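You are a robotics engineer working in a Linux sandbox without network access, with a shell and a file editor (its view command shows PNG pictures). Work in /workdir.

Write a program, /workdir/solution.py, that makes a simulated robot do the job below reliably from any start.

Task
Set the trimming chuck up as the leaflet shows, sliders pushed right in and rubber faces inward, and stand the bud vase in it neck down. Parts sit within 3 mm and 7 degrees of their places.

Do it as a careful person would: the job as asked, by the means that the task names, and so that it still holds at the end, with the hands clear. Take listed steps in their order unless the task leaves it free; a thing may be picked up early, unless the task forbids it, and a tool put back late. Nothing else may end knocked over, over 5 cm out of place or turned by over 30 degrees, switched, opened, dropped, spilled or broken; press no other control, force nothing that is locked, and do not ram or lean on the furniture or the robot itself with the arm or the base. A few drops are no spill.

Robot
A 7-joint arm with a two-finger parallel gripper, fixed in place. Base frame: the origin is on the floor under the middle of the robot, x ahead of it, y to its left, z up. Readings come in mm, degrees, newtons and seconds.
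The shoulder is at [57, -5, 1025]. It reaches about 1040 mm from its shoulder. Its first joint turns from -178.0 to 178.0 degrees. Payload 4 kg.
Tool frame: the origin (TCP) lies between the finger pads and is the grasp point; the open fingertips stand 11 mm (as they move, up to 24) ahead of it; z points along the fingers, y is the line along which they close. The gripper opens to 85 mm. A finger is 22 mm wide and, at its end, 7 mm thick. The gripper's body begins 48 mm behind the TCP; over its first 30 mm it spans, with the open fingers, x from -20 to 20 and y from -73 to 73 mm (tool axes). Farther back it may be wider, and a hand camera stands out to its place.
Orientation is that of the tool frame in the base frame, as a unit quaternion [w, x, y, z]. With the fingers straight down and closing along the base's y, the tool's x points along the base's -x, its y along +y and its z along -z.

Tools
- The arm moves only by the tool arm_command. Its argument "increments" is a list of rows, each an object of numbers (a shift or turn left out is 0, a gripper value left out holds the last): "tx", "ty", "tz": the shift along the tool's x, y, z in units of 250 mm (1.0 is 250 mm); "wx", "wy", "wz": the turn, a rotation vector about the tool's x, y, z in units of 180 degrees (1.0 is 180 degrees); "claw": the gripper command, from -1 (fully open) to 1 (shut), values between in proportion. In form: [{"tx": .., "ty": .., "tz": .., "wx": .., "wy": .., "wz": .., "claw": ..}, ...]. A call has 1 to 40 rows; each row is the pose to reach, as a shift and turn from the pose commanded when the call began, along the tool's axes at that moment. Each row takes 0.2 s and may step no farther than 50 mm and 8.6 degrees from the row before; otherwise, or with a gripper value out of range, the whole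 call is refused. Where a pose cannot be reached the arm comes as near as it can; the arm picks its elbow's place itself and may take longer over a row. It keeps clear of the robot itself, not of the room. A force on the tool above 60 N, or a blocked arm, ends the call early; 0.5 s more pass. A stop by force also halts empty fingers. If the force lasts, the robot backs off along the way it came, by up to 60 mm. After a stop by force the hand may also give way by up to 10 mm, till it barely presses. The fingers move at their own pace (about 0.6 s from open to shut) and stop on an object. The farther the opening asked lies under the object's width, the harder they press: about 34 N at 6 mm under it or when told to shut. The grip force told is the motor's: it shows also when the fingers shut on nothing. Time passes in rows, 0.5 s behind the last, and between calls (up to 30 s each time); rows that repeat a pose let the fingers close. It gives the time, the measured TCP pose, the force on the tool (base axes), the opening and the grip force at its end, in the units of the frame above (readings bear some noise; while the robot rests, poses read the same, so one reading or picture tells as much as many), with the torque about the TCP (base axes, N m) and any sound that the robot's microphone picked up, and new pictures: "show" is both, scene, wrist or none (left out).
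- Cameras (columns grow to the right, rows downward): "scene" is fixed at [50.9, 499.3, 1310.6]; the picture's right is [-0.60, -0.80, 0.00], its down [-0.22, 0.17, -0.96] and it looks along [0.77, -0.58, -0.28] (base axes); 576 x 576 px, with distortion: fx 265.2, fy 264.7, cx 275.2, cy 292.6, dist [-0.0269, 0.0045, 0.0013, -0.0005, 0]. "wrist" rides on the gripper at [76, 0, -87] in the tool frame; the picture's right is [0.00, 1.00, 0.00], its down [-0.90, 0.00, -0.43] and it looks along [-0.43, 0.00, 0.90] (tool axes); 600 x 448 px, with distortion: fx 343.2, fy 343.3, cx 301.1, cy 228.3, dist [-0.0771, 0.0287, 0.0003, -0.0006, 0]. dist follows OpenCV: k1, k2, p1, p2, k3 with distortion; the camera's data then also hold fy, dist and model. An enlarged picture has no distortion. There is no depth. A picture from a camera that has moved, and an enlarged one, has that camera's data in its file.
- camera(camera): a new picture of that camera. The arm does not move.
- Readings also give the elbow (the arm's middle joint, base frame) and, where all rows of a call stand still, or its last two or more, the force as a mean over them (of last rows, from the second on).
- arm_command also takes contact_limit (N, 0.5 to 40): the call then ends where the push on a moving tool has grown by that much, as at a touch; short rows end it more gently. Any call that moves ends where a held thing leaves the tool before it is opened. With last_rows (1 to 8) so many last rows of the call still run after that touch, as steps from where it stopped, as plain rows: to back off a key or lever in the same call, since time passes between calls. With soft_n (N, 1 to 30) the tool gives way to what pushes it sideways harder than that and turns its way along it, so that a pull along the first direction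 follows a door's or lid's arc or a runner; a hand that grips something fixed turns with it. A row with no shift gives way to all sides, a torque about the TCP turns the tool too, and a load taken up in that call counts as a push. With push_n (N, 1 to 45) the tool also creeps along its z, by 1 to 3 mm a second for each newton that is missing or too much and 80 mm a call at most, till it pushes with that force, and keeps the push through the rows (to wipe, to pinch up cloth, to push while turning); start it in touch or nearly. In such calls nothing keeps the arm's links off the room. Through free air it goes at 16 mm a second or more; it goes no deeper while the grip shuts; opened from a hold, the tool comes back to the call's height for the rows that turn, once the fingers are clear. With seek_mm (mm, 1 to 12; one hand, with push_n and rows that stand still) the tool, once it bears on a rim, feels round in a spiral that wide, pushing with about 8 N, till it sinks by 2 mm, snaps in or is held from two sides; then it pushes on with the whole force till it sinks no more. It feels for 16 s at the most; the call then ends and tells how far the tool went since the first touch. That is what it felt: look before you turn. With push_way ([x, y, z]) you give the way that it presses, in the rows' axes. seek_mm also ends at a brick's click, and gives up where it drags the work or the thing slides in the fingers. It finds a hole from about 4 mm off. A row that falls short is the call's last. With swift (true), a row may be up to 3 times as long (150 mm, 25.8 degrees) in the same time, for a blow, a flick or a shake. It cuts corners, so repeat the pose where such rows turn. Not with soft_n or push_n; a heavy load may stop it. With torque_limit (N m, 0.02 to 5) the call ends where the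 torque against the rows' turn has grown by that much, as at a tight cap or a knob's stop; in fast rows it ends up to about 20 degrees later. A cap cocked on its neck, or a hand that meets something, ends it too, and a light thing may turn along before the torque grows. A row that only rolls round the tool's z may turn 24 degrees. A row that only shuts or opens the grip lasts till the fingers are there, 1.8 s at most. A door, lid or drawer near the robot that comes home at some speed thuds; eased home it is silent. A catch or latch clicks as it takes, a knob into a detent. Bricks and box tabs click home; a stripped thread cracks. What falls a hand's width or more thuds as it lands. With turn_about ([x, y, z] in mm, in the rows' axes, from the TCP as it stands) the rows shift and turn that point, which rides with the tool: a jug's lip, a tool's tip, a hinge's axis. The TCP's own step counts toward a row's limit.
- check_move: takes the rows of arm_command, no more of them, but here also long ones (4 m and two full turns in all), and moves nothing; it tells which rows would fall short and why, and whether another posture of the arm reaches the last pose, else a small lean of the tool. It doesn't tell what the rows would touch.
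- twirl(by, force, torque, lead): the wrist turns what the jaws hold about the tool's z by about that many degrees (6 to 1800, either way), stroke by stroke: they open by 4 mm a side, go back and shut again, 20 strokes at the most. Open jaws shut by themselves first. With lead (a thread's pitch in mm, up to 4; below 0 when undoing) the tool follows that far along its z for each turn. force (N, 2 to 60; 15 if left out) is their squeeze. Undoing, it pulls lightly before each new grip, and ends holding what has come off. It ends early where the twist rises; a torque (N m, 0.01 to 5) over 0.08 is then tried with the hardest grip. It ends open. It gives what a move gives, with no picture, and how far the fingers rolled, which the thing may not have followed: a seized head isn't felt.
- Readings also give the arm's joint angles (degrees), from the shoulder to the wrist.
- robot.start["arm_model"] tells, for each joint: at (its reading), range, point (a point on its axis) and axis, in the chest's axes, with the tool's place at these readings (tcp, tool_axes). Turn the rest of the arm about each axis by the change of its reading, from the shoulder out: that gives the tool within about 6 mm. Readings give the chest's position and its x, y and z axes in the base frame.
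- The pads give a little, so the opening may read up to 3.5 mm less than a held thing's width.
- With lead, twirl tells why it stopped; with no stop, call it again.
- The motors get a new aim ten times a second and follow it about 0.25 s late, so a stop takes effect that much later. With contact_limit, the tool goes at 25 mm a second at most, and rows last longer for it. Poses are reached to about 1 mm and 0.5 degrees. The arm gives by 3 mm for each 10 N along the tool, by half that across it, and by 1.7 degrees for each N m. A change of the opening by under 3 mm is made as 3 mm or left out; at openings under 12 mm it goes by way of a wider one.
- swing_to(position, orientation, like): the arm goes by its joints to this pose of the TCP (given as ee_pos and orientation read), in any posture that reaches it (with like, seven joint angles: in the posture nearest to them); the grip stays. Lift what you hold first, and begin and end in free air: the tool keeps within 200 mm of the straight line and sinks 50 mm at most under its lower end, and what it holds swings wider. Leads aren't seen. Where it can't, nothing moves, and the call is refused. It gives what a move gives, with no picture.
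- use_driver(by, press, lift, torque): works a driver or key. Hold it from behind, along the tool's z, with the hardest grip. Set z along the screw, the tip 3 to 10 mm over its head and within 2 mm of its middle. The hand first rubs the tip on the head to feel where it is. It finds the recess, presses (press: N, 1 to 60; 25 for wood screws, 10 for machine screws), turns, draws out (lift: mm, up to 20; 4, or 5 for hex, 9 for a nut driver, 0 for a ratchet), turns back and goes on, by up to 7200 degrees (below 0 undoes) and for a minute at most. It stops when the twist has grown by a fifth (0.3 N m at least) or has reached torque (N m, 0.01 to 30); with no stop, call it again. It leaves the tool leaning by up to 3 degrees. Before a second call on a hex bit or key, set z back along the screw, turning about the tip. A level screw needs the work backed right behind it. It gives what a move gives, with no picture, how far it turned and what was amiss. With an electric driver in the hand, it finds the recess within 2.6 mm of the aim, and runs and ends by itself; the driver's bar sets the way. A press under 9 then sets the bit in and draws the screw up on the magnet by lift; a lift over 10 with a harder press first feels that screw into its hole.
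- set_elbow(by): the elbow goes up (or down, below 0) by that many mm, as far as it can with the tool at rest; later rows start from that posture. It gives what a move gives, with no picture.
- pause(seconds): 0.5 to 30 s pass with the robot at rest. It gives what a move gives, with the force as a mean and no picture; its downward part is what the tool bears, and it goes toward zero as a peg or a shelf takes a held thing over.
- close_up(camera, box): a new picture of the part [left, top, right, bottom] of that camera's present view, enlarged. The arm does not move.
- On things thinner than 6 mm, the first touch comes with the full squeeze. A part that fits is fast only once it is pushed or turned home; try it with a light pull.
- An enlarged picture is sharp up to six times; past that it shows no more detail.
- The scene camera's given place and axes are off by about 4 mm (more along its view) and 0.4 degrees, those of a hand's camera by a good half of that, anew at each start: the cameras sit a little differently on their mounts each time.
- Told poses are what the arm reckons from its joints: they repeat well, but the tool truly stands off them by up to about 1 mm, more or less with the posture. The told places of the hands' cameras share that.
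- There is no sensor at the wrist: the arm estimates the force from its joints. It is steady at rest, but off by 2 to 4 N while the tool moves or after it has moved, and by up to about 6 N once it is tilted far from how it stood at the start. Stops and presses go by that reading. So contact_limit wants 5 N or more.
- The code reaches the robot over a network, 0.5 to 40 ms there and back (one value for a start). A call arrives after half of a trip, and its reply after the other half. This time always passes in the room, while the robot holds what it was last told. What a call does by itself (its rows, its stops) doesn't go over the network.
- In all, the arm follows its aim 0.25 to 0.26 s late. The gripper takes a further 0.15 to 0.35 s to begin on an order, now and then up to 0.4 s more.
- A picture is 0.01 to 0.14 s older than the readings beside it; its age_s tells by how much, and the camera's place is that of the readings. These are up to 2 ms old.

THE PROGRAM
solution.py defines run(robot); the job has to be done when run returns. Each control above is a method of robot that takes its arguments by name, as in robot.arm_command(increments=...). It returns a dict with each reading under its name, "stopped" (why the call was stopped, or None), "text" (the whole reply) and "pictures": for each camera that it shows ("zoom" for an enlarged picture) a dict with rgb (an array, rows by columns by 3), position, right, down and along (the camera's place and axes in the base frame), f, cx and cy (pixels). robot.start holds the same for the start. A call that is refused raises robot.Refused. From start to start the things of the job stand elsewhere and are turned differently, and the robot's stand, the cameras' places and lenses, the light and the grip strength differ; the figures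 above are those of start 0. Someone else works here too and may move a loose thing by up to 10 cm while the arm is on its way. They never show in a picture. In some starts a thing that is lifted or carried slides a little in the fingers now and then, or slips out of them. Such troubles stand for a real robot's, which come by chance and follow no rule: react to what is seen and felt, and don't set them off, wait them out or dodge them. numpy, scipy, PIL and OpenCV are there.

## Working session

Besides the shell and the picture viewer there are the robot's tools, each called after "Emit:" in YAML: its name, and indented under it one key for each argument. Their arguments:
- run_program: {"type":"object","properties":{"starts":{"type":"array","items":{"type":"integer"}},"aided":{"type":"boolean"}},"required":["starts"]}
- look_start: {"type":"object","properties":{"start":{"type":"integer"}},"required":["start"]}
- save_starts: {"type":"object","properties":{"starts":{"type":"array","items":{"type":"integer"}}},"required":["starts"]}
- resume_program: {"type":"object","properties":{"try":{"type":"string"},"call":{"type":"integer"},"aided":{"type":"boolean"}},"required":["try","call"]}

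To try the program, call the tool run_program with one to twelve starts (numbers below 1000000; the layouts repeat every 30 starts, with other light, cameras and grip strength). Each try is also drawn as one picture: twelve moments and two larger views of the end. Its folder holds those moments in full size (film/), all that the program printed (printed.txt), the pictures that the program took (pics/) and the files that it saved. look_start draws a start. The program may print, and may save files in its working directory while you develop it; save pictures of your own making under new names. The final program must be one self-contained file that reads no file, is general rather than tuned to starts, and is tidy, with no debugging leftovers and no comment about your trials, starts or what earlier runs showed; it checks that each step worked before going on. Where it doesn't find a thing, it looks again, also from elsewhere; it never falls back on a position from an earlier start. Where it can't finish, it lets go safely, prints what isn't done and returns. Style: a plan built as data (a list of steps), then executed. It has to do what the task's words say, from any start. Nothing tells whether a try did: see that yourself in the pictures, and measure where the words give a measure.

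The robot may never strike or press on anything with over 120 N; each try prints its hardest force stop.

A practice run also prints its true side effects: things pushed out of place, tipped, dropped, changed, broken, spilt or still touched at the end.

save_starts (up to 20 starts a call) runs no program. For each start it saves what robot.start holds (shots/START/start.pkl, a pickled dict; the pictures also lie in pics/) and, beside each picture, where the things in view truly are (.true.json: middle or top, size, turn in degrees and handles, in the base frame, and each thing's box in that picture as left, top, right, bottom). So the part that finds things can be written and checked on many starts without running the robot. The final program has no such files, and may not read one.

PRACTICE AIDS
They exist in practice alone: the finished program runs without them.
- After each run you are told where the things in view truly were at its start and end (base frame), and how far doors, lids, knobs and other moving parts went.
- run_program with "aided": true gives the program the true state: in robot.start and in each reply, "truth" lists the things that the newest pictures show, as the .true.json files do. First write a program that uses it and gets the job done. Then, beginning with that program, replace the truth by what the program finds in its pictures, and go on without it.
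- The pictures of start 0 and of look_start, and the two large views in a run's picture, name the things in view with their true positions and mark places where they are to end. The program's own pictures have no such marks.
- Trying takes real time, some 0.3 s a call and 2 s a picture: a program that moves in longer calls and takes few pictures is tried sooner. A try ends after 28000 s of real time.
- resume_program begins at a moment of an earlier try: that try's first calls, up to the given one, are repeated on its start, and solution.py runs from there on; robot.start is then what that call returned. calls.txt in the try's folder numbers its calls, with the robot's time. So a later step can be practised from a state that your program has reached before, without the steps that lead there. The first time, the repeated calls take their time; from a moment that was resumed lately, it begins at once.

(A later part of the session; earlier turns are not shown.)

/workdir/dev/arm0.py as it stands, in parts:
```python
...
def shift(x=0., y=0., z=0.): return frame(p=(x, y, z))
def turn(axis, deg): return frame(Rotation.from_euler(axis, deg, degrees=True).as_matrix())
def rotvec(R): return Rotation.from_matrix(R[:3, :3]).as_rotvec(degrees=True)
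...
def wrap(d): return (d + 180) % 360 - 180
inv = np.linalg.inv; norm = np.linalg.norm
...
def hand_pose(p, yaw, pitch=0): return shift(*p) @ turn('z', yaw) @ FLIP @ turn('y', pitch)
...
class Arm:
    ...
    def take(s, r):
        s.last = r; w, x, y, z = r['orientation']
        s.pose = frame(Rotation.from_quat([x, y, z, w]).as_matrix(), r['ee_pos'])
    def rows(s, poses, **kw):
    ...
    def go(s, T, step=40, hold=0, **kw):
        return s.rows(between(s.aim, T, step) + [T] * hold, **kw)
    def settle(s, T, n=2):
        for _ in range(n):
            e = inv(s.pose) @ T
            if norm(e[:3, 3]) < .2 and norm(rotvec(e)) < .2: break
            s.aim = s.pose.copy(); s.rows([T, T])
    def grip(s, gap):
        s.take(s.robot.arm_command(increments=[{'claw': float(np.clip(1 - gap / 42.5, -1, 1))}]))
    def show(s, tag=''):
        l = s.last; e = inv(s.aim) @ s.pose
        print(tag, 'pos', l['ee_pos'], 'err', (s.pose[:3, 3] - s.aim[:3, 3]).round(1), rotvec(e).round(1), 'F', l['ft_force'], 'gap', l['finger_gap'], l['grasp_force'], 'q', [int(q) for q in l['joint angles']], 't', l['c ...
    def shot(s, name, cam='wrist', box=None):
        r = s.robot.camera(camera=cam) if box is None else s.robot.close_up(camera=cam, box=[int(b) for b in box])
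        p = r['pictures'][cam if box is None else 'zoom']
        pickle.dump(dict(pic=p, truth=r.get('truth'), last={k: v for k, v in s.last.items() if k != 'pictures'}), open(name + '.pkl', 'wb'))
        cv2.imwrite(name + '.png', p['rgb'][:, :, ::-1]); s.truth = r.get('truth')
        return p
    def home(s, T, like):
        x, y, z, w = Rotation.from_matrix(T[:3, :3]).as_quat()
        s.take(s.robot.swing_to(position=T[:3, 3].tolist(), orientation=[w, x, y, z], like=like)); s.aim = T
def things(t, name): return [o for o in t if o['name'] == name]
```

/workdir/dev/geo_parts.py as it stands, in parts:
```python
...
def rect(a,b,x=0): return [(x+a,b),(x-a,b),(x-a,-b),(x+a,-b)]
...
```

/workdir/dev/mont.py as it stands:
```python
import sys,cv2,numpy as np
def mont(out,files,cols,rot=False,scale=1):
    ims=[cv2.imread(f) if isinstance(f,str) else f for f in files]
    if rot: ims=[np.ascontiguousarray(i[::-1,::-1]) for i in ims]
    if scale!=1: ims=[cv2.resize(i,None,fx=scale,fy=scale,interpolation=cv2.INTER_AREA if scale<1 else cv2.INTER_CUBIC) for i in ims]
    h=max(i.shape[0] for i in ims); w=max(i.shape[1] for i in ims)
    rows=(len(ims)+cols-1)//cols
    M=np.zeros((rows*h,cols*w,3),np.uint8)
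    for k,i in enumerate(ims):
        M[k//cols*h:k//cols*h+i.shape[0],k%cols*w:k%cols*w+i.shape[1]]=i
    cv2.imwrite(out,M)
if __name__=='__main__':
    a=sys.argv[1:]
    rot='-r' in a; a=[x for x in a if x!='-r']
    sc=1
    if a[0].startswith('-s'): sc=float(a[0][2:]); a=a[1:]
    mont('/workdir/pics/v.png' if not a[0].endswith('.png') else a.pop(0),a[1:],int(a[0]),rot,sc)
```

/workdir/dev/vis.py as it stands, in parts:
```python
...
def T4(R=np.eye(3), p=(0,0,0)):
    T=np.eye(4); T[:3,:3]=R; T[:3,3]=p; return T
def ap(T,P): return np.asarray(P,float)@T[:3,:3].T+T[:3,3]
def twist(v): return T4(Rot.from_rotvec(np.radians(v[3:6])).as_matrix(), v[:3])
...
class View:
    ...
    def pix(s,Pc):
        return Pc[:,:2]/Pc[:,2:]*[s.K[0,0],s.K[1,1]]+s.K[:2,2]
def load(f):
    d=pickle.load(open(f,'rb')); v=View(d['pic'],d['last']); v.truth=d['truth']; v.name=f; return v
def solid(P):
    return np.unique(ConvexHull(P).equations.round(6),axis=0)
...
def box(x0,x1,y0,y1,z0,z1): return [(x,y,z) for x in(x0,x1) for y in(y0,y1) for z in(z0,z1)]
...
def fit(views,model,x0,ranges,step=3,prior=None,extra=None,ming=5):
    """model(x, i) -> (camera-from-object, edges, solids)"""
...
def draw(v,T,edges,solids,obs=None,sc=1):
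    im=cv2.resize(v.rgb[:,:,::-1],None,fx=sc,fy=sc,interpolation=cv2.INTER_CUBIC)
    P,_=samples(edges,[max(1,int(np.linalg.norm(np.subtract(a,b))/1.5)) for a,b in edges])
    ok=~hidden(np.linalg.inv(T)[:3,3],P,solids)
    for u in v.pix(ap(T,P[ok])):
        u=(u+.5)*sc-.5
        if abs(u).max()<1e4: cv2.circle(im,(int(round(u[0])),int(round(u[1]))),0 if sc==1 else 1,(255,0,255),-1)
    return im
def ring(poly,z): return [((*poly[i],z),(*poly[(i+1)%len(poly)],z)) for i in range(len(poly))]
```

View /workdir/pics/b.png

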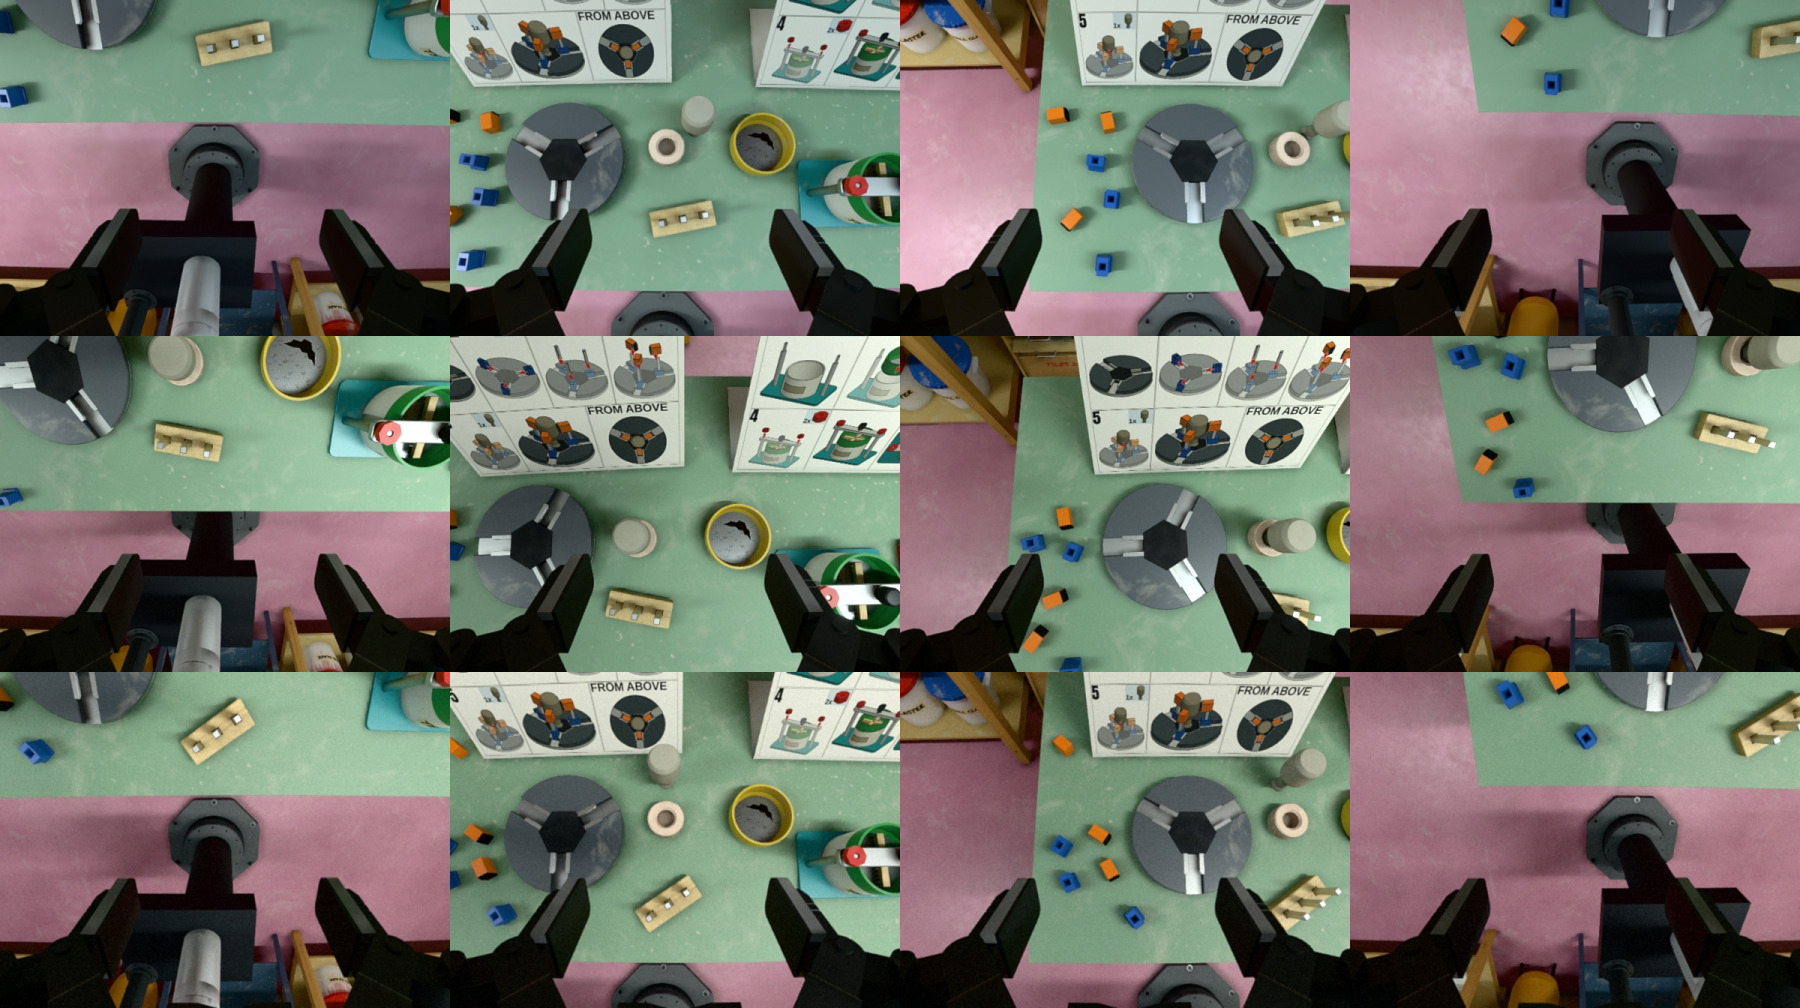

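View /workdir/runs/007_start7/film.png

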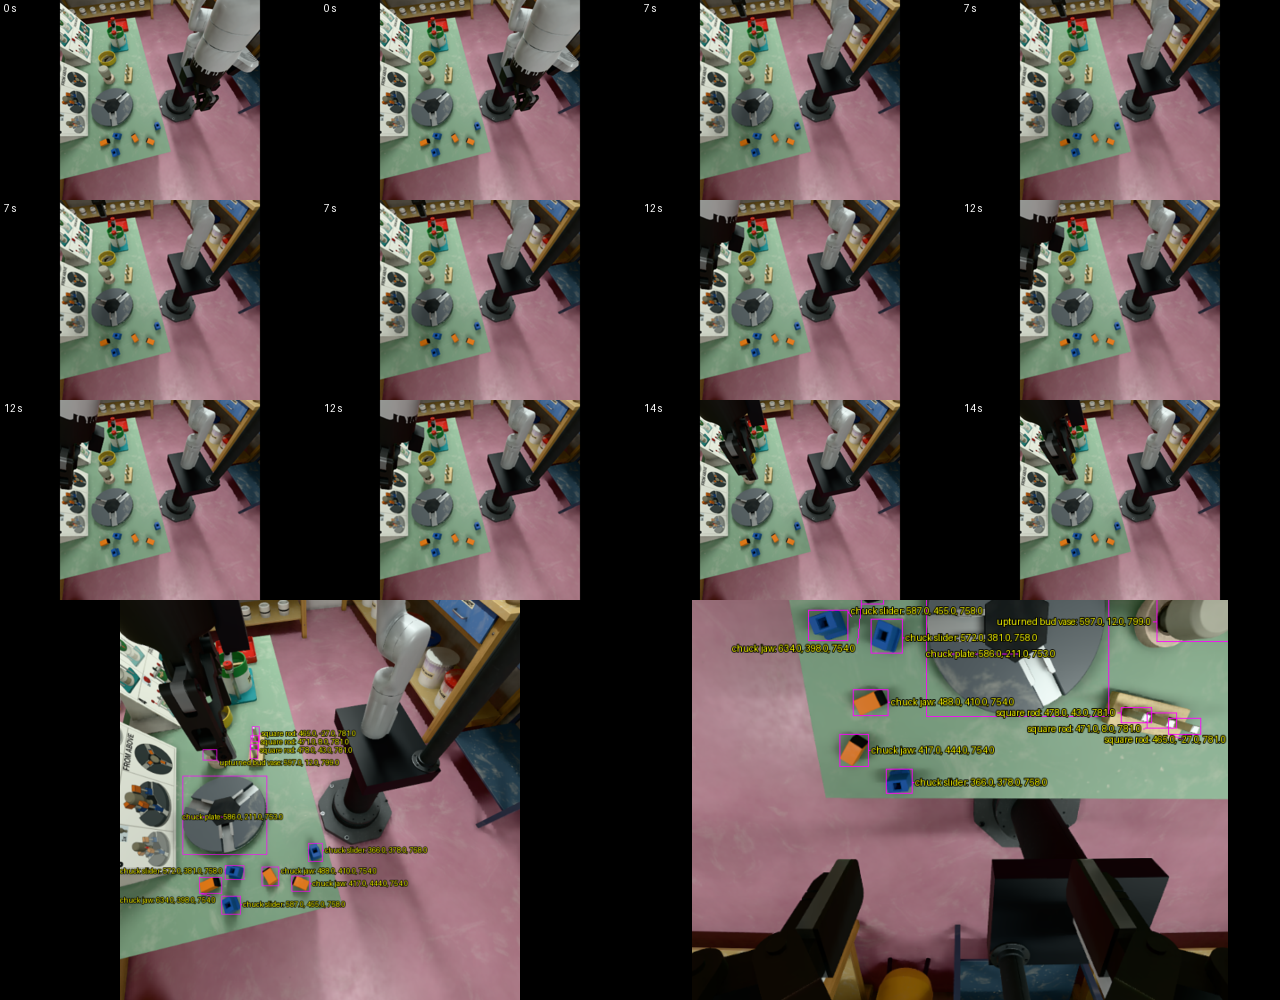

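```bash
cd /workdir; cat dev/arm0.py > solution.py; cat >> solution.py <<'EOF'

def tr(a, name, near):
    a.shot('tmp')
    o = min(things(a.truth, name), key=lambda o: norm(np.array(o['centre']) - near[:3, 3]))
    print('   truth', name, o['centre'], o['yaw'], o['tilt'], o['foot_top_z'])
def scene_zoom(a, name, P, half):
    pic = a.robot.start['pictures']['scene']
    d = P - pic['position']; u = pic['f'] * (d @ pic['right']) / (d @ pic['along']) + pic['cx']; v = pic['f'] * (d @ pic['down']) / (d @ pic['along']) + pic['cy']
    a.shot(name, 'scene', [u - half, v - half, u + half, v + half])
def pick(a, p, yaw, gap, lift, name):
    G = hand_pose(p, yaw)
    a.go(shift(z=lift) @ G); a.grip(gap); a.show('open'); a.shot(name + '_above')
    a.go(G, hold=1); a.show('down'); a.settle(G); a.show('settled'); a.shot(name + '_at')
    a.grip(0); a.show('shut'); a.shot(name + '_shut')
    a.go(shift(z=lift) @ G, hold=1); a.show('lifted'); a.shot(name + '_held')
def run(robot):
    a = Arm(robot); T = robot.start['truth']
    a.home(hand_pose([480, 0, 1000], 0), [0, 20, 0, 70, 0, 90, 0])
    scene_zoom(a, 'hand', np.array([480, 0, 1100]), 100)
    pl = things(T, 'chuck plate')[0]; P = shift(*pl['centre'][:2], 740) @ turn('z', pl['yaw'] + 30)
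    o = things(T, 'chuck slider')[0]
    pick(a, [*o['centre'][:2], 782], wrap(2 * o['yaw']) / 2, 45, 70, 'sl')
    at = lambda r, z, y=0: hand_pose((P @ [r, y, z, 1])[:3], pl['yaw'] + 30)
    a.go(at(98, 110)); a.go(at(98, 42 + 30), hold=1); a.settle(at(98, 72)); a.show('hover'); a.shot('sl_hover')
    a.go(at(98, 42 + 8), contact_limit=6); a.show('lowered'); print(a.last['text'][-420:]); a.shot('sl_low')
    a.rows([a.aim] * 3); a.show('rest')
    z = 42 + 12.5
    a.go(at(98, z + 1), hold=1); a.show('up')
    a.go(at(50, z + 1), contact_limit=10); a.show('pushed'); print(a.last['text'][-420:]); a.shot('sl_in')
    a.rows([a.aim] * 3); a.show('rest')
    tr(a, 'chuck slider', a.pose); tr(a, 'chuck plate', a.pose)
    a.grip(40); a.show('released'); a.go(at(56, 200), hold=1); a.shot('sl_done'); tr(a, 'chuck slider', at(56, 40))
    o = things(T, 'square rod')[0]
    pick(a, [*o['centre'][:2], 820], o['yaw'], 30, 120, 'rod')
    a.go(at(56, 200)); a.go(at(56, 48.5 + 74 + 8), hold=1); a.settle(at(56, 48.5 + 74 + 8)); a.show('hover'); a.shot('rod_hover')
    a.go(at(56, 74 + 14), contact_limit=8); a.show('lowered'); a.shot('rod_in')
    a.grip(30); a.show('released'); a.go(at(56, 200), hold=1); tr(a, 'square rod', at(56, 60))
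    o = things(T, 'chuck jaw')[0]
    pick(a, [*o['centre'][:2], 774], o['yaw'], 45, 110, 'jaw')
    a.go(hand_pose([450, -100, 1100], o['yaw'])); a.go(hand_pose([450, -100, 1100], -90))
    a.go(hand_pose([450, -300, 1150], -90, 95), hold=1); a.show('shown')
    scene_zoom(a, 'under', a.pose[:3, 3] + 20 * a.pose[:3, 2], 35)
    a.shot('jaw_shown')
EOF
```

```text
(no output)
```

Emit:
run_program:
  starts: [17]
  aided: true

```text
start 17: the program ran to its end; ended at 78 s after 68 calls; force stops 0; side effects: chuck jaw is still touched; picture: runs/008_start17/film.png
truly, at the start (base frame, mm): chuck plate middle [586.0, 103.0, 753.0], turned -90.0 degrees; chuck slider middle [521.0, 353.0, 758.0], turned 22.0 degrees; square rod middle [439.0, -110.0, 781.0], turned -65.0 degrees; chuck jaw middle [520.0, 265.0, 754.0], turned 90.0 degrees; chuck slider middle [605.0, 328.0, 758.0], turned 4.0 degrees; square rod middle [454.0, -143.0, 781.0], turned -65.0 degrees; chuck jaw middle [461.0, 275.0, 754.0], turned -74.0 degrees; chuck slider middle [594.0, 263.0, 758.0], turned 28.0 degrees; square rod middle [469.0, -175.0, 781.0], turned -65.0 degrees; chuck jaw middle [375.0, 137.0, 754.0], turned -61.0 degrees; upturned bud vase middle [697.0, -135.0, 793.0], turned -62.0 degrees; bisque collar middle [595.0, -90.0, 755.0], turned -90.0 degrees; rod block middle [454.0, -143.0, 752.0], turned -65.0 degrees; leaflet middle [818.0, 153.0, 873.0], turned -90.0 degrees
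truly, at the end (base frame, mm): chuck plate middle [586.0, 103.0, 753.0], turned -90.0 degrees; chuck slider middle [614.0, 54.0, 770.0], turned -60.0 degrees; square rod middle [614.0, 54.0, 803.0], turned -60.0 degrees; chuck jaw middle [451.0, -320.0, 1154.0], turned 93.0 degrees; chuck slider middle [605.0, 328.0, 758.0], turned 4.0 degrees; square rod middle [454.0, -143.0, 781.0], turned -65.0 degrees; chuck jaw middle [461.0, 275.0, 754.0], turned -74.0 degrees; chuck slider middle [594.0, 263.0, 758.0], turned 28.0 degrees; square rod middle [469.0, -175.0, 781.0], turned -65.0 degrees; chuck jaw middle [375.0, 137.0, 754.0], turned -61.0 degrees; upturned bud vase middle [697.0, -135.0, 793.0], turned -62.0 degrees; red thumb nut middle [510.0, -365.0, 876.0], turned -90.0 degrees; brush bridge middle [510.0, -450.0, 853.0], turned -90.0 degrees; red thumb nut middle [510.0, -535.0, 876.0], turned -90.0 degrees; new screen middle [510.0, -450.0, 827.0], turned -90.0 degrees; strainer stand middle [510.0, -450.0, 811.0], turned -90.0 degrees
4.0, 771.0] -60.0 0 [753.0, 789.0]
   truth chuck plate [586.0, 103.0, 753.0] -90.0 0 [740.0, 767.0]
released pos [614.0, 55.8, 794.8] err [ 3.  -3.9 -0.7] [ 0.2  0.6 -0.1] F [-0.7, 0.6, -1.0] gap 40.4 0.1 q [5, 48, 0, 81, 0, 49, -66] t 32.8
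   truth chuck slider [614.0, 54.0, 770.0] -60.0 0 [752.0, 788.0]
open pos [439.6, -110.3, 938.7] err [ 0.6 -0.3 -1.3] [ 0.4 -0.2  0.1] F [-1.5, 2.1, 0.4] gap 30.4 0.0 q [-13, 18, 3, 105, -2, 55, -46] t 37.5
down pos [439.4, -110.0, 818.6] err [ 0.4  0.  -1.4] [ 0.3 -0.2  0.1] F [-1.4, 0.2, 0.7] gap 30.4 0.1 q [-15, 30, 2, 114, -2, 34, -46] t 38.9
settled pos [438.9, -109.7, 820.7] err [-0.1  0.3  0.7] [ 0.1  0.1 -0.4] F [-0.6, 1.1, -0.9] gap 30.4 0.0 q [-14, 30, 2, 114, -1, 35, -46] t 40.7
shut pos [438.9, -109.7, 820.7] err [-0.1  0.3  0.7] [ 0.1  0.1 -0.4] F [-0.5, 1.3, -0.8] gap 10.0 29.5 q [-14, 30, 2, 114, -1, 35, -46] t 42.1
lifted pos [439.0, -110.7, 940.9] err [ 0.  -0.7  0.9] [ 0.1  0.1 -0.4] F [-0.6, 0.0, -0.6] gap 10.0 30.1 q [-13, 18, 3, 105, -1, 56, -47] t 43.5
hover pos [613.8, 53.9, 869.9] err [-0.2 -0.6 -0.6] [0.1 0.1 0.2] F [-1.2, 0.4, -0.2] gap 10.0 29.8 q [5, 42, 0, 77, 0, 60, -66] t 48.5
   ! stopped in row 2: the force on the tool changed by as much as was asked; the commanded pose now lies on the row's line, as far along as the tool got []
lowered pos [614.1, 54.7, 842.6] err [0. 0. 0.] [-0. -0. -0.] F [-1.3, 0.5, 1.3] gap 10.0 29.2 q [5, 44, 0, 79, 0, 56, -65] t 50.5
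released pos [614.2, 54.7, 842.6] err [0.1 0.  0. ] [-0.2 -0.  -0. ] F [-1.2, 0.5, 0.8] gap 30.0 0.1 q [5, 44, 0, 79, 0, 56, -65] t 51.9
   truth square rod [614.0, 54.0, 803.0] -60.0 0 [768.0, 838.0]
open pos [519.7, 265.5, 883.5] err [-0.3  0.5 -0.5] [ 0.2 -0.2  0.2] F [0.2, -0.5, 1.0] gap 44.8 0.0 q [10, 43, -36, 81, 27, 63, 39] t 59.0
down pos [519.5, 264.6, 773.5] err [-0.5 -0.4 -0.5] [ 0.2 -0.2  0.1] F [-1.2, 1.5, 0.1] gap 44.8 0.1 q [11, 52, -32, 87, 33, 50, 34] t 60.3
settled pos [519.9, 265.1, 774.3] err [-0.1  0.1  0.3] [ 0.2 -0.1 -0.3] F [-2.0, 1.5, 1.0] gap 44.8 0.1 q [11, 52, -32, 86, 33, 50, 34] t 62.2
shut pos [519.8, 265.0, 774.1] err [-0.2  0.   0.1] [ 0.2 -0.1 -0.3] F [-1.9, 1.5, 1.0] gap 22.0 29.8 q [11, 52, -32, 86, 33, 50, 34] t 63.4
lifted pos [520.1, 265.1, 884.5] err [0.1 0.1 0.5] [ 0.1 -0.1 -0.3] F [-1.9, 1.0, -0.3] gap 22.0 30.1 q [9, 43, -36, 81, 27, 63, 39] t 64.8
shown pos [451.8, -299.9, 1151.5] err [1.8 0.1 1.5] [ 0.2 -0.   0.2] F [-2.3, 3.1, -1.2] gap 22.0 29.9 q [0, 31, -1, 115, 92, 95, -146] t 77.7
```

```bash
cd /workdir/runs/008_start17; cat printed.txt | grep -v '^chest\|^elbow\|^joints allow' | cut -c1-220; python3 ../../dev/mont.py -s0.75 ../../pics/b.png 4 sl_above.png sl_shut.png sl_hover.png sl_in.png rod_above.png rod_held.png rod_hover.png rod_in.png jaw_held.png sl_done.png hand.png under.png
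```

```text
open pos [521.2, 352.7, 852.4] err [ 0.2 -0.3  0.4] [-0.   0.2  0.2] F [-0.9, 1.1, 1.4] gap 45.2 0.1 q [27, 48, -20, 72, 17, 62, -27] t 12.4
down pos [521.3, 352.9, 782.1] err [ 0.3 -0.1  0.1] [-0.1 -0.1  0.1] F [0.9, 2.2, 0.4] gap 45.2 0.1 q [27, 54, -18, 74, 18, 54, -28] t 13.5
settled pos [520.2, 353.5, 782.4] err [-0.8  0.5  0.4] [ 0.2  0.3 -0.4] F [-0.8, 2.2, -0.3] gap 45.2 0.1 q [27, 53, -18, 75, 18, 53, -28] t 15.4
shut pos [520.3, 353.6, 781.9] err [-0.7  0.6 -0.1] [ 0.2  0.3 -0.4] F [-1.6, 1.3, -0.7] gap 20.0 30.0 q [27, 53, -18, 75, 18, 53, -28] t 16.8
lifted pos [519.8, 353.0, 852.6] err [-1.2  0.   0.6] [ 0.2  0.3 -0.3] F [-0.3, 0.5, -0.7] gap 20.0 30.3 q [26, 48, -21, 72, 18, 61, -27] t 17.9
hover pos [635.1, 18.0, 812.3] err [ 0.1 -0.1  0.3] [-0.1  0.2  0.3] F [-0.9, 1.6, -1.3] gap 20.0 29.5 q [1, 48, 0, 75, 0, 55, -62] t 23.7
   ! stopped in row 1: the force on the tool changed by as much as was asked; the commanded pose now lies on the row's line, as far along as the tool got []
lowered pos [634.3, 17.9, 793.9] err [0. 0. 0.] [0. 0. 0.] F [-1.7, 0.0, 1.0] gap 20.0 29.6 q [1, 50, 0, 76, 0, 52, -62] t 25.4
gap: 20.0
grasp_force: 29.6
joint angles: [1.5, 50.4, -0.5, 76.7, 0.8, 52.9, -62.6]
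stopped in row 1: the force on the tool changed by as much as was asked; the commanded pose now lies on the row's line, as far along as the tool got
rest pos [634.6, 17.9, 793.9] err [0.3 0.  0. ] [0. 0. 0.] F [-1.5, -0.3, 0.7] gap 20.0 30.7 q [1, 50, 0, 76, 0, 52, -62] t 26.6
up pos [635.2, 18.1, 795.0] err [ 0.2 -0.  -0.5] [0.2 0.  0.3] F [-3.4, -1.3, -1.1] gap 20.0 30.1 q [1, 50, 0, 76, 0, 52, -62] t 27.6
pushed pos [613.9, 55.7, 794.6] err [ 2.9 -4.  -0.9] [ 0.3  0.5 -0.1] F [1.9, -5.1, -5.4] gap 20.0 30.3 q [5, 48, 0, 81, 0, 49, -66] t 30.0

ee_pos: [613.9, 55.7, 794.6]
orientation: [0.0, 0.866, -0.499, 0.005]
ft_force: [1.9, -5.1, -5.4]
moment: [-0.21, -0.29, 0.22]
finger_gap: 20.0
grasp_force: 30.3
joint angles: [5.7, 48.0, -0.2, 81.9, 0.6, 49.7, -66.1]
rest pos [613.9, 55.7, 794.6] err [ 2.9 -4.  -0.9] [ 0.3  0.5 -0.1] F [2.0, -5.1, -5.6] gap 20.0 30.1 q [5, 48, 0, 81, 0, 49, -66] t 31.2
   truth chuck slider [614.0, 54.0, 771.0] -60.0 0 [753.0, 789.0]
   truth chuck plate [586.0, 103.0, 753.0] -90.0 0 [740.0, 767.0]
released pos [614.0, 55.8, 794.8] err [ 3.  -3.9 -0.7] [ 0.2  0.6 -0.1] F [-0.7, 0.6, -1.0] gap 40.4 0.1 q [5, 48, 0, 81, 0, 49, -66] t 32.8
   truth chuck slider [614.0, 54.0, 770.0] -60.0 0 [752.0, 788.0]
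open pos [439.6, -110.3, 938.7] err [ 0.6 -0.3 -1.3] [ 0.4 -0.2  0.1] F [-1.5, 2.1, 0.4] gap 30.4 0.0 q [-13, 18, 3, 105, -2, 55, -46] t 37.5
down pos [439.4, -110.0, 818.6] err [ 0.4  0.  -1.4] [ 0.3 -0.2  0.1] F [-1.4, 0.2, 0.7] gap 30.4 0.1 q [-15, 30, 2, 114, -2, 34, -46] t 38.9
settled pos [438.9, -109.7, 820.7] err [-0.1  0.3  0.7] [ 0.1  0.1 -0.4] F [-0.6, 1.1, -0.9] gap 30.4 0.0 q [-14, 30, 2, 114, -1, 35, -46] t 40.7
shut pos [438.9, -109.7, 820.7] err [-0.1  0.3  0.7] [ 0.1  0.1 -0.4] F [-0.5, 1.3, -0.8] gap 10.0 29.5 q [-14, 30, 2, 114, -1, 35, -46] t 42.1
lifted pos [439.0, -110.7, 940.9] err [ 0.  -0.7  0.9] [ 0.1  0.1 -0.4] F [-0.6, 0.0, -0.6] gap 10.0 30.1 q [-13, 18, 3, 105, -1, 56, -47] t 43.5
hover pos [613.8, 53.9, 869.9] err [-0.2 -0.6 -0.6] [0.1 0.1 0.2] F [-1.2, 0.4, -0.2] gap 10.0 29.8 q [5, 42, 0, 77, 0, 60, -66] t 48.5
   ! stopped in row 2: the force on the tool changed by as much as was asked; the commanded pose now lies on the row's line, as far along as the tool got []
lowered pos [614.1, 54.7, 842.6] err [0. 0. 0.] [-0. -0. -0.] F [-1.3, 0.5, 1.3] gap 10.0 29.2 q [5, 44, 0, 79, 0, 56, -65] t 50.5
released pos [614.2, 54.7, 842.6] err [0.1 0.  0. ] [-0.2 -0.  -0. ] F [-1.2, 0.5, 0.8] gap 30.0 0.1 q [5, 44, 0, 79, 0, 56, -65] t 51.9
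   truth square rod [614.0, 54.0, 803.0] -60.0 0 [768.0, 838.0]
open pos [519.7, 265.5, 883.5] err [-0.3  0.5 -0.5] [ 0.2 -0.2  0.2] F [0.2, -0.5, 1.0] gap 44.8 0.0 q [10, 43, -36, 81, 27, 63, 39] t 59.0
down pos [519.5, 264.6, 773.5] err [-0.5 -0.4 -0.5] [ 0.2 -0.2  0.1] F [-1.2, 1.5, 0.1] gap 44.8 0.1 q [11, 52, -32, 87, 33, 50, 34] t 60.3
settled pos [519.9, 265.1, 774.3] err [-0.1  0.1  0.3] [ 0.2 -0.1 -0.3] F [-2.0, 1.5, 1.0] gap 44.8 0.1 q [11, 52, -32, 86, 33, 50, 34] t 62.2
shut pos [519.8, 265.0, 774.1] err [-0.2  0.   0.1] [ 0.2 -0.1 -0.3] F [-1.9, 1.5, 1.0] gap 22.0 29.8 q [11, 52, -32, 86, 33, 50, 34] t 63.4
lifted pos [520.1, 265.1, 884.5] err [0.1 0.1 0.5] [ 0.1 -0.1 -0.3] F [-1.9, 1.0, -0.3] gap 22.0 30.1 q [9, 43, -36, 81, 27, 63, 39] t 64.8
shown pos [451.8, -299.9, 1151.5] err [1.8 0.1 1.5] [ 0.2 -0.   0.2] F [-2.3, 3.1, -1.2] gap 22.0 29.9 q [0, 31, -1, 115, 92, 95, -146] t 77.7
```

View /workdir/pics/b.png

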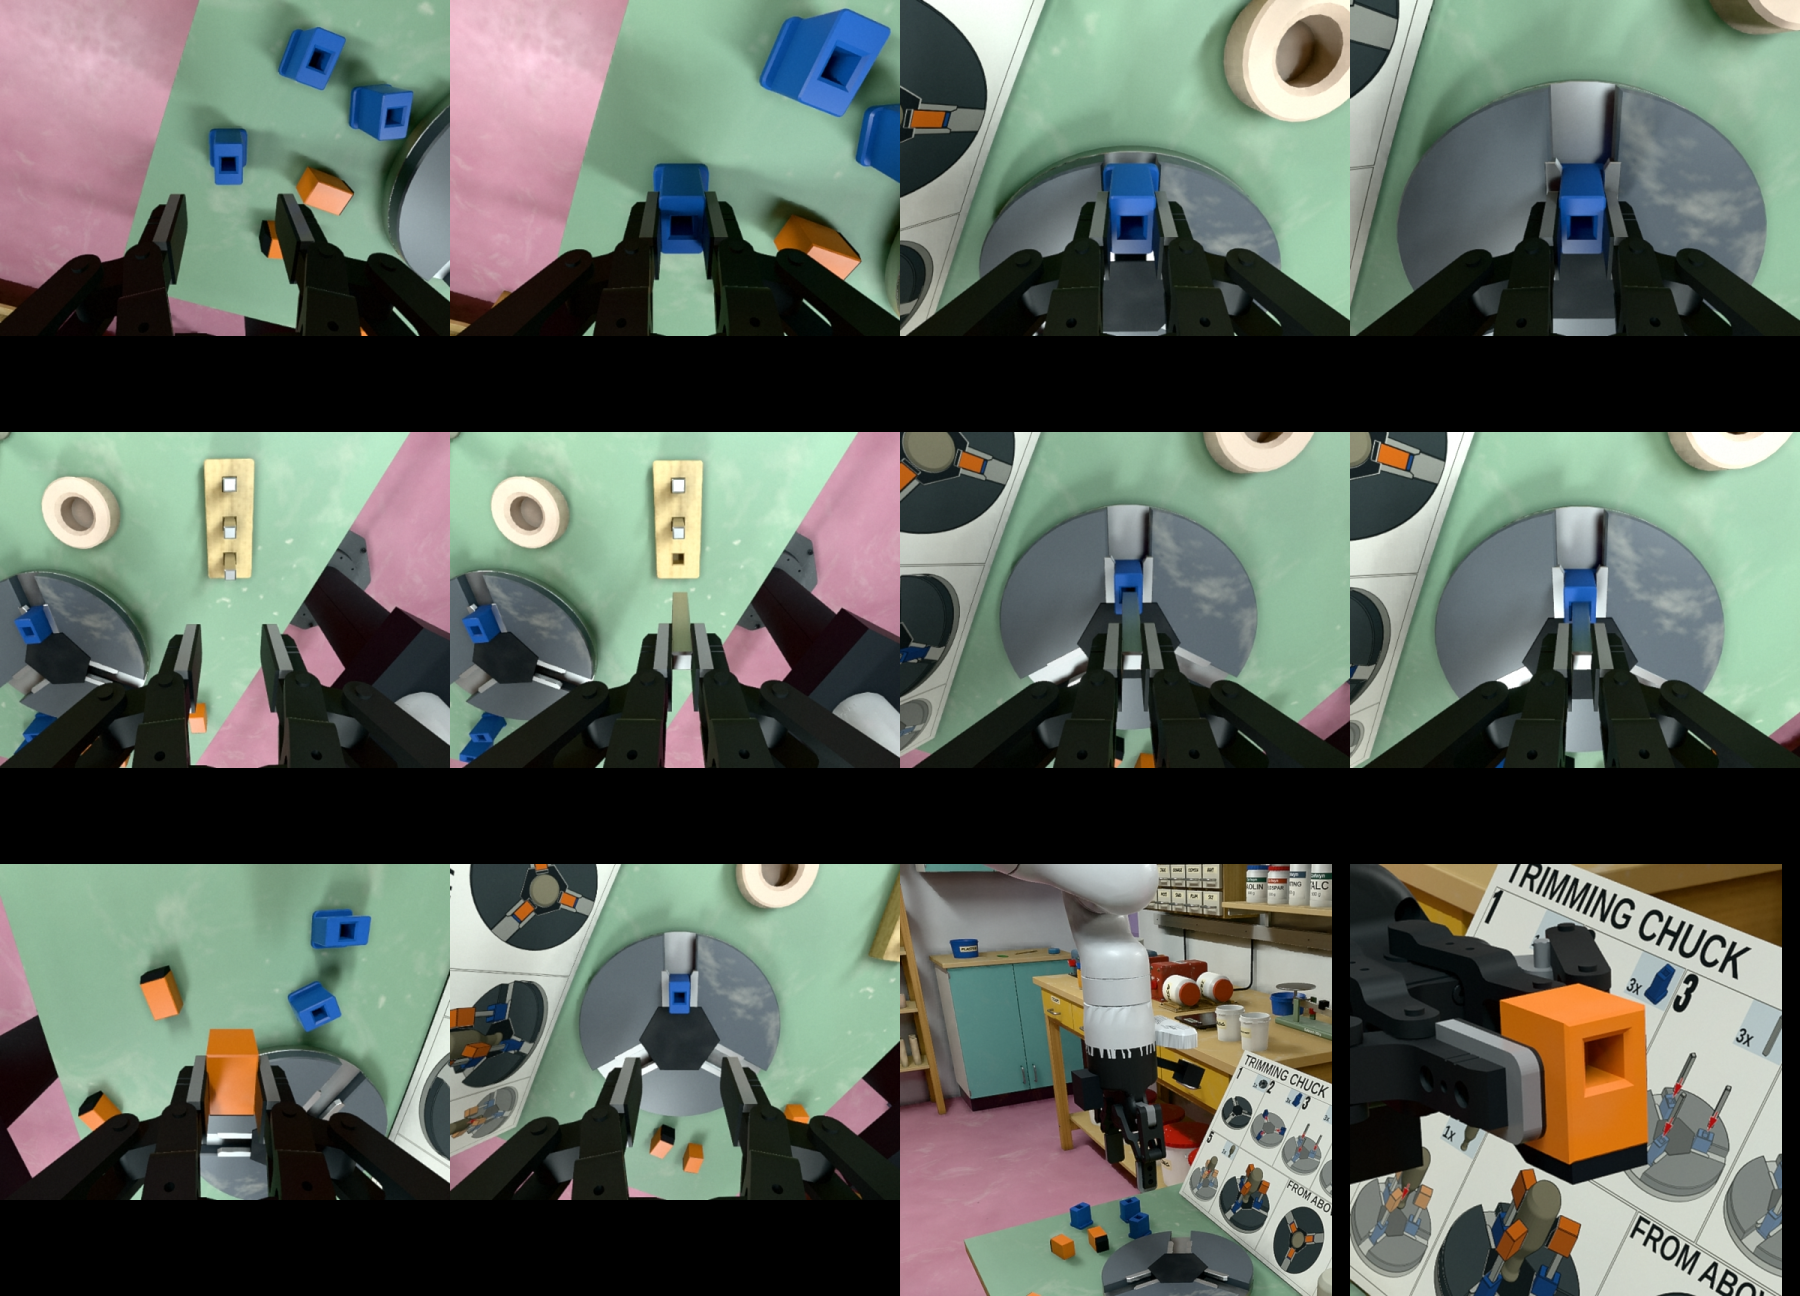

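```bash
cd /workdir/dev; cat > geo_hole.py <<'EOF'
from vis import *
from mont import mont
from geo_parts import rect
v=load('../runs/008_start17/under.pkl')
T0=v.tool@T4(np.diag([1,-1,-1.]),(0,0,34))
def model(x,i,sol=False):
    hx,ho,hi,hz=x[6:]
    x0,x1,b,h=-14.5,19,11,28
    E=ring(rect((x1-x0)/2,b,(x0+x1)/2),0)+[((u,w,1),(u,w,27)) for u,w in rect((x1-x0)/2,b,(x0+x1)/2)]+ring(rect((x1-x0)/2,b,(x0+x1)/2),27.2)+ring(rect(ho,ho,hx),0)+ring(rect(hi,hi,hx),hz)+[((-19,-10.5,0),(-19,10.5,0))]
    return np.linalg.inv(v.told)@T0@twist(x[:6]),E,[solid(box(x0,x1,-b,b,2.5,28))]
best=None
for dx in range(-6,7,3):
  for dy in range(-6,7,3):
    x,r,o=fit([v],model,[dx,dy,0,0,0,0,6,7,5.3,1.5],[20,10,5,3],step=1.5,prior=lambda x:np.r_[x[3:6]*5,x[2]*.3,(x[9]-1.5)*3])
    s=(abs(r[0])<.7).sum()
    if best is None or s>best[0]: best=(s,x)
x=best[1];print(best);cv2.imwrite('../pics/a.png',draw(v,*model(x,0),sc=1.5))
EOF
python3 geo_hole.py; cd ..; cat dev/arm0.py > solution.py; cat >> solution.py <<'EOF'

def run(robot):
    a = Arm(robot)
    a.home(hand_pose([480, 0, 1000], 0), [0, 20, 0, 70, 0, 90, 0])
    def sh(t): print(t, (a.pose[:3, 3] - a.aim[:3, 3]).round(1), rotvec(inv(a.aim) @ a.pose).round(1), a.last['ft_force'], a.last['clock'])
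    G = hand_pose([640, 30, 900], -60)
    a.go(G); sh('arrive')
    for k in range(3): a.rows([G]); sh('null')
    a.take(robot.pause(seconds=3)); sh('pause')
    for d in (.4, .8, 1.2, .8, .4, 0, -.4): a.rows([shift(y=d) @ G]); sh(f'y{d}')
    for d in (.4, .8, 1.2, .8, .4, 0, -.4): a.rows([shift(x=d) @ G]); sh(f'x{d}')
    for d in (20, 10, 0, -10, -20, -10, 0, 20, 10, 0, -10): a.rows([shift(z=d) @ G]); sh(f'z{d}')
    for d in (-20, -30, -40): a.rows([shift(z=d) @ G], contact_limit=6); sh(f'zc{d}')
    G = hand_pose([560, 0, 1100], 0, 30)
    a.go(G, hold=1)
    for g in (85, 60, 45, 30, 10):
        a.grip(g); a.shot(f'f{g}', box=[120, 200, 480, 448])
    a.grip(45)
    a.go(hand_pose([480, -250, 1180], 20), hold=1)
    pic = robot.start['pictures']['scene']
    for k, yaw in enumerate((-33, 57)):
        a.go(hand_pose([480, -250, 1180], yaw), hold=1)
        d = np.array([480, -250, 1270]) - pic['position']; u = pic['f'] * (d @ pic['right']) / (d @ pic['along']) + pic['cx']; v = pic['f'] * (d @ pic['down']) / (d @ pic['along']) + pic['cy']
        a.shot(f'hand{k}', 'scene', [u - 85, v - 85, u + 85, v + 85])
EOF
```

```text
(117, array([-2.16095459,  6.34930116,  6.78838211, -0.37756327,  0.04566981, -0.22963169,  7.94379033,  6.93041722,  5.38973273,  1.14597103]))
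```

Emit:
run_program:
  starts: [17]

```text
start 17: the program ran to its end; ended at 55 s after 51 calls; force stops 0; side effects: none; picture: runs/009_start17/film.png
truly, at the start (base frame, mm): chuck plate middle [586.0, 103.0, 753.0], turned -90.0 degrees; chuck slider middle [521.0, 353.0, 758.0], turned 22.0 degrees; square rod middle [439.0, -110.0, 781.0], turned -65.0 degrees; chuck jaw middle [520.0, 265.0, 754.0], turned 90.0 degrees; chuck slider middle [605.0, 328.0, 758.0], turned 4.0 degrees; square rod middle [454.0, -143.0, 781.0], turned -65.0 degrees; chuck jaw middle [461.0, 275.0, 754.0], turned -74.0 degrees; chuck slider middle [594.0, 263.0, 758.0], turned 28.0 degrees; square rod middle [469.0, -175.0, 781.0], turned -65.0 degrees; chuck jaw middle [375.0, 137.0, 754.0], turned -61.0 degrees; upturned bud vase middle [697.0, -135.0, 793.0], turned -62.0 degrees; bisque collar middle [595.0, -90.0, 755.0], turned -90.0 degrees; rod block middle [454.0, -143.0, 752.0], turned -65.0 degrees; leaflet middle [818.0, 153.0, 873.0], turned -90.0 degrees
truly, at the end (base frame, mm): chuck plate middle [586.0, 103.0, 753.0], turned -90.0 degrees; chuck slider middle [521.0, 353.0, 758.0], turned 22.0 degrees; square rod middle [439.0, -110.0, 781.0], turned -65.0 degrees; chuck jaw middle [520.0, 265.0, 754.0], turned 90.0 degrees; chuck slider middle [605.0, 328.0, 758.0], turned 4.0 degrees; square rod middle [454.0, -143.0, 781.0], turned -65.0 degrees; chuck jaw middle [461.0, 275.0, 754.0], turned -74.0 degrees; chuck slider middle [594.0, 263.0, 758.0], turned 28.0 degrees; square rod middle [469.0, -175.0, 781.0], turned -65.0 degrees; chuck jaw middle [375.0, 137.0, 754.0], turned -61.0 degrees; upturned bud vase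 middle [697.0, -135.0, 793.0], turned -62.0 degrees; red thumb nut middle [510.0, -365.0, 876.0], turned -90.0 degrees; brush bridge middle [510.0, -450.0, 853.0], turned -90.0 degrees; new screen middle [510.0, -450.0, 827.0], turned -90.0 degrees; red thumb nut middle [510.0, -535.0, 876.0], turned -90.0 degrees; rod block middle [454.0, -143.0, 752.0], turned -65.0 degrees
arrive [-0.6  0.  -0.4] [ 0.1 -0.1  0.1] [-1.3, 1.7, 0.6] 10.5
null [-0.3 -0.2  0. ] [0.1 0.1 0.1] [0.0, 1.3, 0.8] 11.2
null [-0.3 -0.2  0.1] [0.1 0.1 0.1] [0.0, 1.2, 0.9] 11.9
null [-0.3 -0.2  0. ] [0.1 0.1 0.1] [0.1, 1.1, 0.8] 12.7
pause [-0.3 -0.2  0. ] [0.1 0.1 0.1] [0.0, 1.2, 0.9] 16.2
y0.4 [-0.3 -0.6  0. ] [0.1 0.1 0.1] [0.0, 1.1, 0.8] 16.9
y0.8 [0.3 0.  0.2] [0.1 0.1 0.1] [-0.1, 0.5, 0.8] 17.6
y1.2 [ 0.2 -0.5  0.1] [0.1 0.1 0.1] [-0.1, 0.5, 0.8] 18.4
y0.8 [ 0.3 -0.1  0.2] [0.1 0.1 0.1] [-0.1, 0.5, 0.7] 19.1
y0.4 [0.3 0.3 0.2] [0.1 0.1 0.1] [-0.1, 0.5, 0.8] 19.8
y0 [-0.2  0.   0.1] [0.1 0.1 0.1] [-0.7, 1.7, -0.5] 20.5
y-0.4 [-0.2  0.5  0.1] [0.1 0.1 0.1] [-0.7, 1.6, -0.5] 21.3
x0.4 [-0.6  0.1  0.1] [0.1 0.1 0.1] [-0.6, 1.6, -0.5] 22.0
x0.8 [-0.2 -0.8  0.2] [0.1 0.1 0.1] [-0.8, 1.8, 0.0] 22.7
x1.2 [0.2 0.4 0.1] [0.1 0.1 0.1] [-0.8, 1.8, -1.2] 23.4
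x0.8 [ 0.5  0.2 -0.1] [0.1 0.1 0.1] [-0.8, 1.7, -1.3] 24.2
x0.4 [ 0.2 -0.6 -0.1] [0.1 0.1 0.1] [-0.9, 1.5, -1.0] 24.9
x0 [-0.5  0.1 -0.1] [0.1 0.1 0.1] [-0.4, 1.0, -1.2] 25.6
x-0.4 [0. 0. 0.] [0.1 0.1 0.1] [-0.4, 1.0, -1.2] 26.3
z20 [-0.4 -0.2  0. ] [0.1 0.1 0.1] [-1.7, 0.8, -0.9] 27.1
z10 [-0.1  0.1  0.1] [ 0.  -0.   0.1] [-1.5, -0.3, -0.2] 27.8
z0 [0.  0.  0.1] [0.1 0.1 0.1] [-1.3, 1.1, 0.5] 28.5
z-10 [ 0.1  0.  -0.2] [0.1 0.1 0.1] [-1.3, 1.2, 0.2] 29.2
z-20 [ 0.1  0.1 -0.4] [ 0.1 -0.1  0.1] [-2.8, 1.3, 1.3] 30.0
z-10 [-0.1  0.1  0.4] [0.1 0.1 0.1] [0.1, 2.1, 0.1] 30.7
z0 [-0.7  0.  -0.3] [0.1 0.1 0.1] [-0.3, 1.0, -1.1] 31.4
z20 [-0.6  0.3 -0.4] [0.1 0.1 0.1] [0.0, 0.4, -1.3] 32.1
z10 [ 0.   0.2 -0.1] [ 0.  -0.   0.1] [-0.7, 0.6, 0.1] 32.9
z0 [0.3 0.1 0.3] [0.1 0.1 0.1] [-1.4, 1.0, -0.6] 33.6
z-10 [0.  0.2 0. ] [0.1 0.1 0.1] [-2.3, 0.4, 0.1] 34.3
zc-20 [0.2 0.3 0. ] [ 0.1 -0.1  0.1] [-1.8, 0.7, -0.4] 35.2
zc-30 [-0.6  0.  -0.2] [ 0.  -0.   0.1] [-0.5, 0.7, 0.0] 36.2
zc-40 [-0.2  0.2  0.2] [ 0.  -0.   0.1] [-0.6, 1.4, -0.3] 37.1
```

```bash
cd /workdir/dev; cat > hand_view.py <<'EOF'
from vis import *
from mont import mont
ims=[]
for k in (0,1):
    v=load(f'../runs/009_start17/hand{k}.pkl'); T=np.linalg.inv(v.told)@v.tool
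    im=cv2.resize(v.rgb[:,:,::-1],None,fx=1.5,fy=1.5)
    for z in range(-220,41,20):
        for s in range(-120,121,20):
            u=v.pix(ap(T,[[s,0,z] if k==0 else [0,s,z]]))[0]*1.5
            cv2.circle(im,tuple(int(q) for q in u),2,(0,0,255) if s%100 and z%100 else (255,0,0),-1)
    ims.append(im)
mont('../pics/a.png',ims,2)
EOF
python3 hand_view.py; cd ../runs/009_start17; python3 ../../dev/mont.py ../../pics/b.png 3 f85.png f60.png f45.png f30.png f10.png
```

```text
(no output)
```

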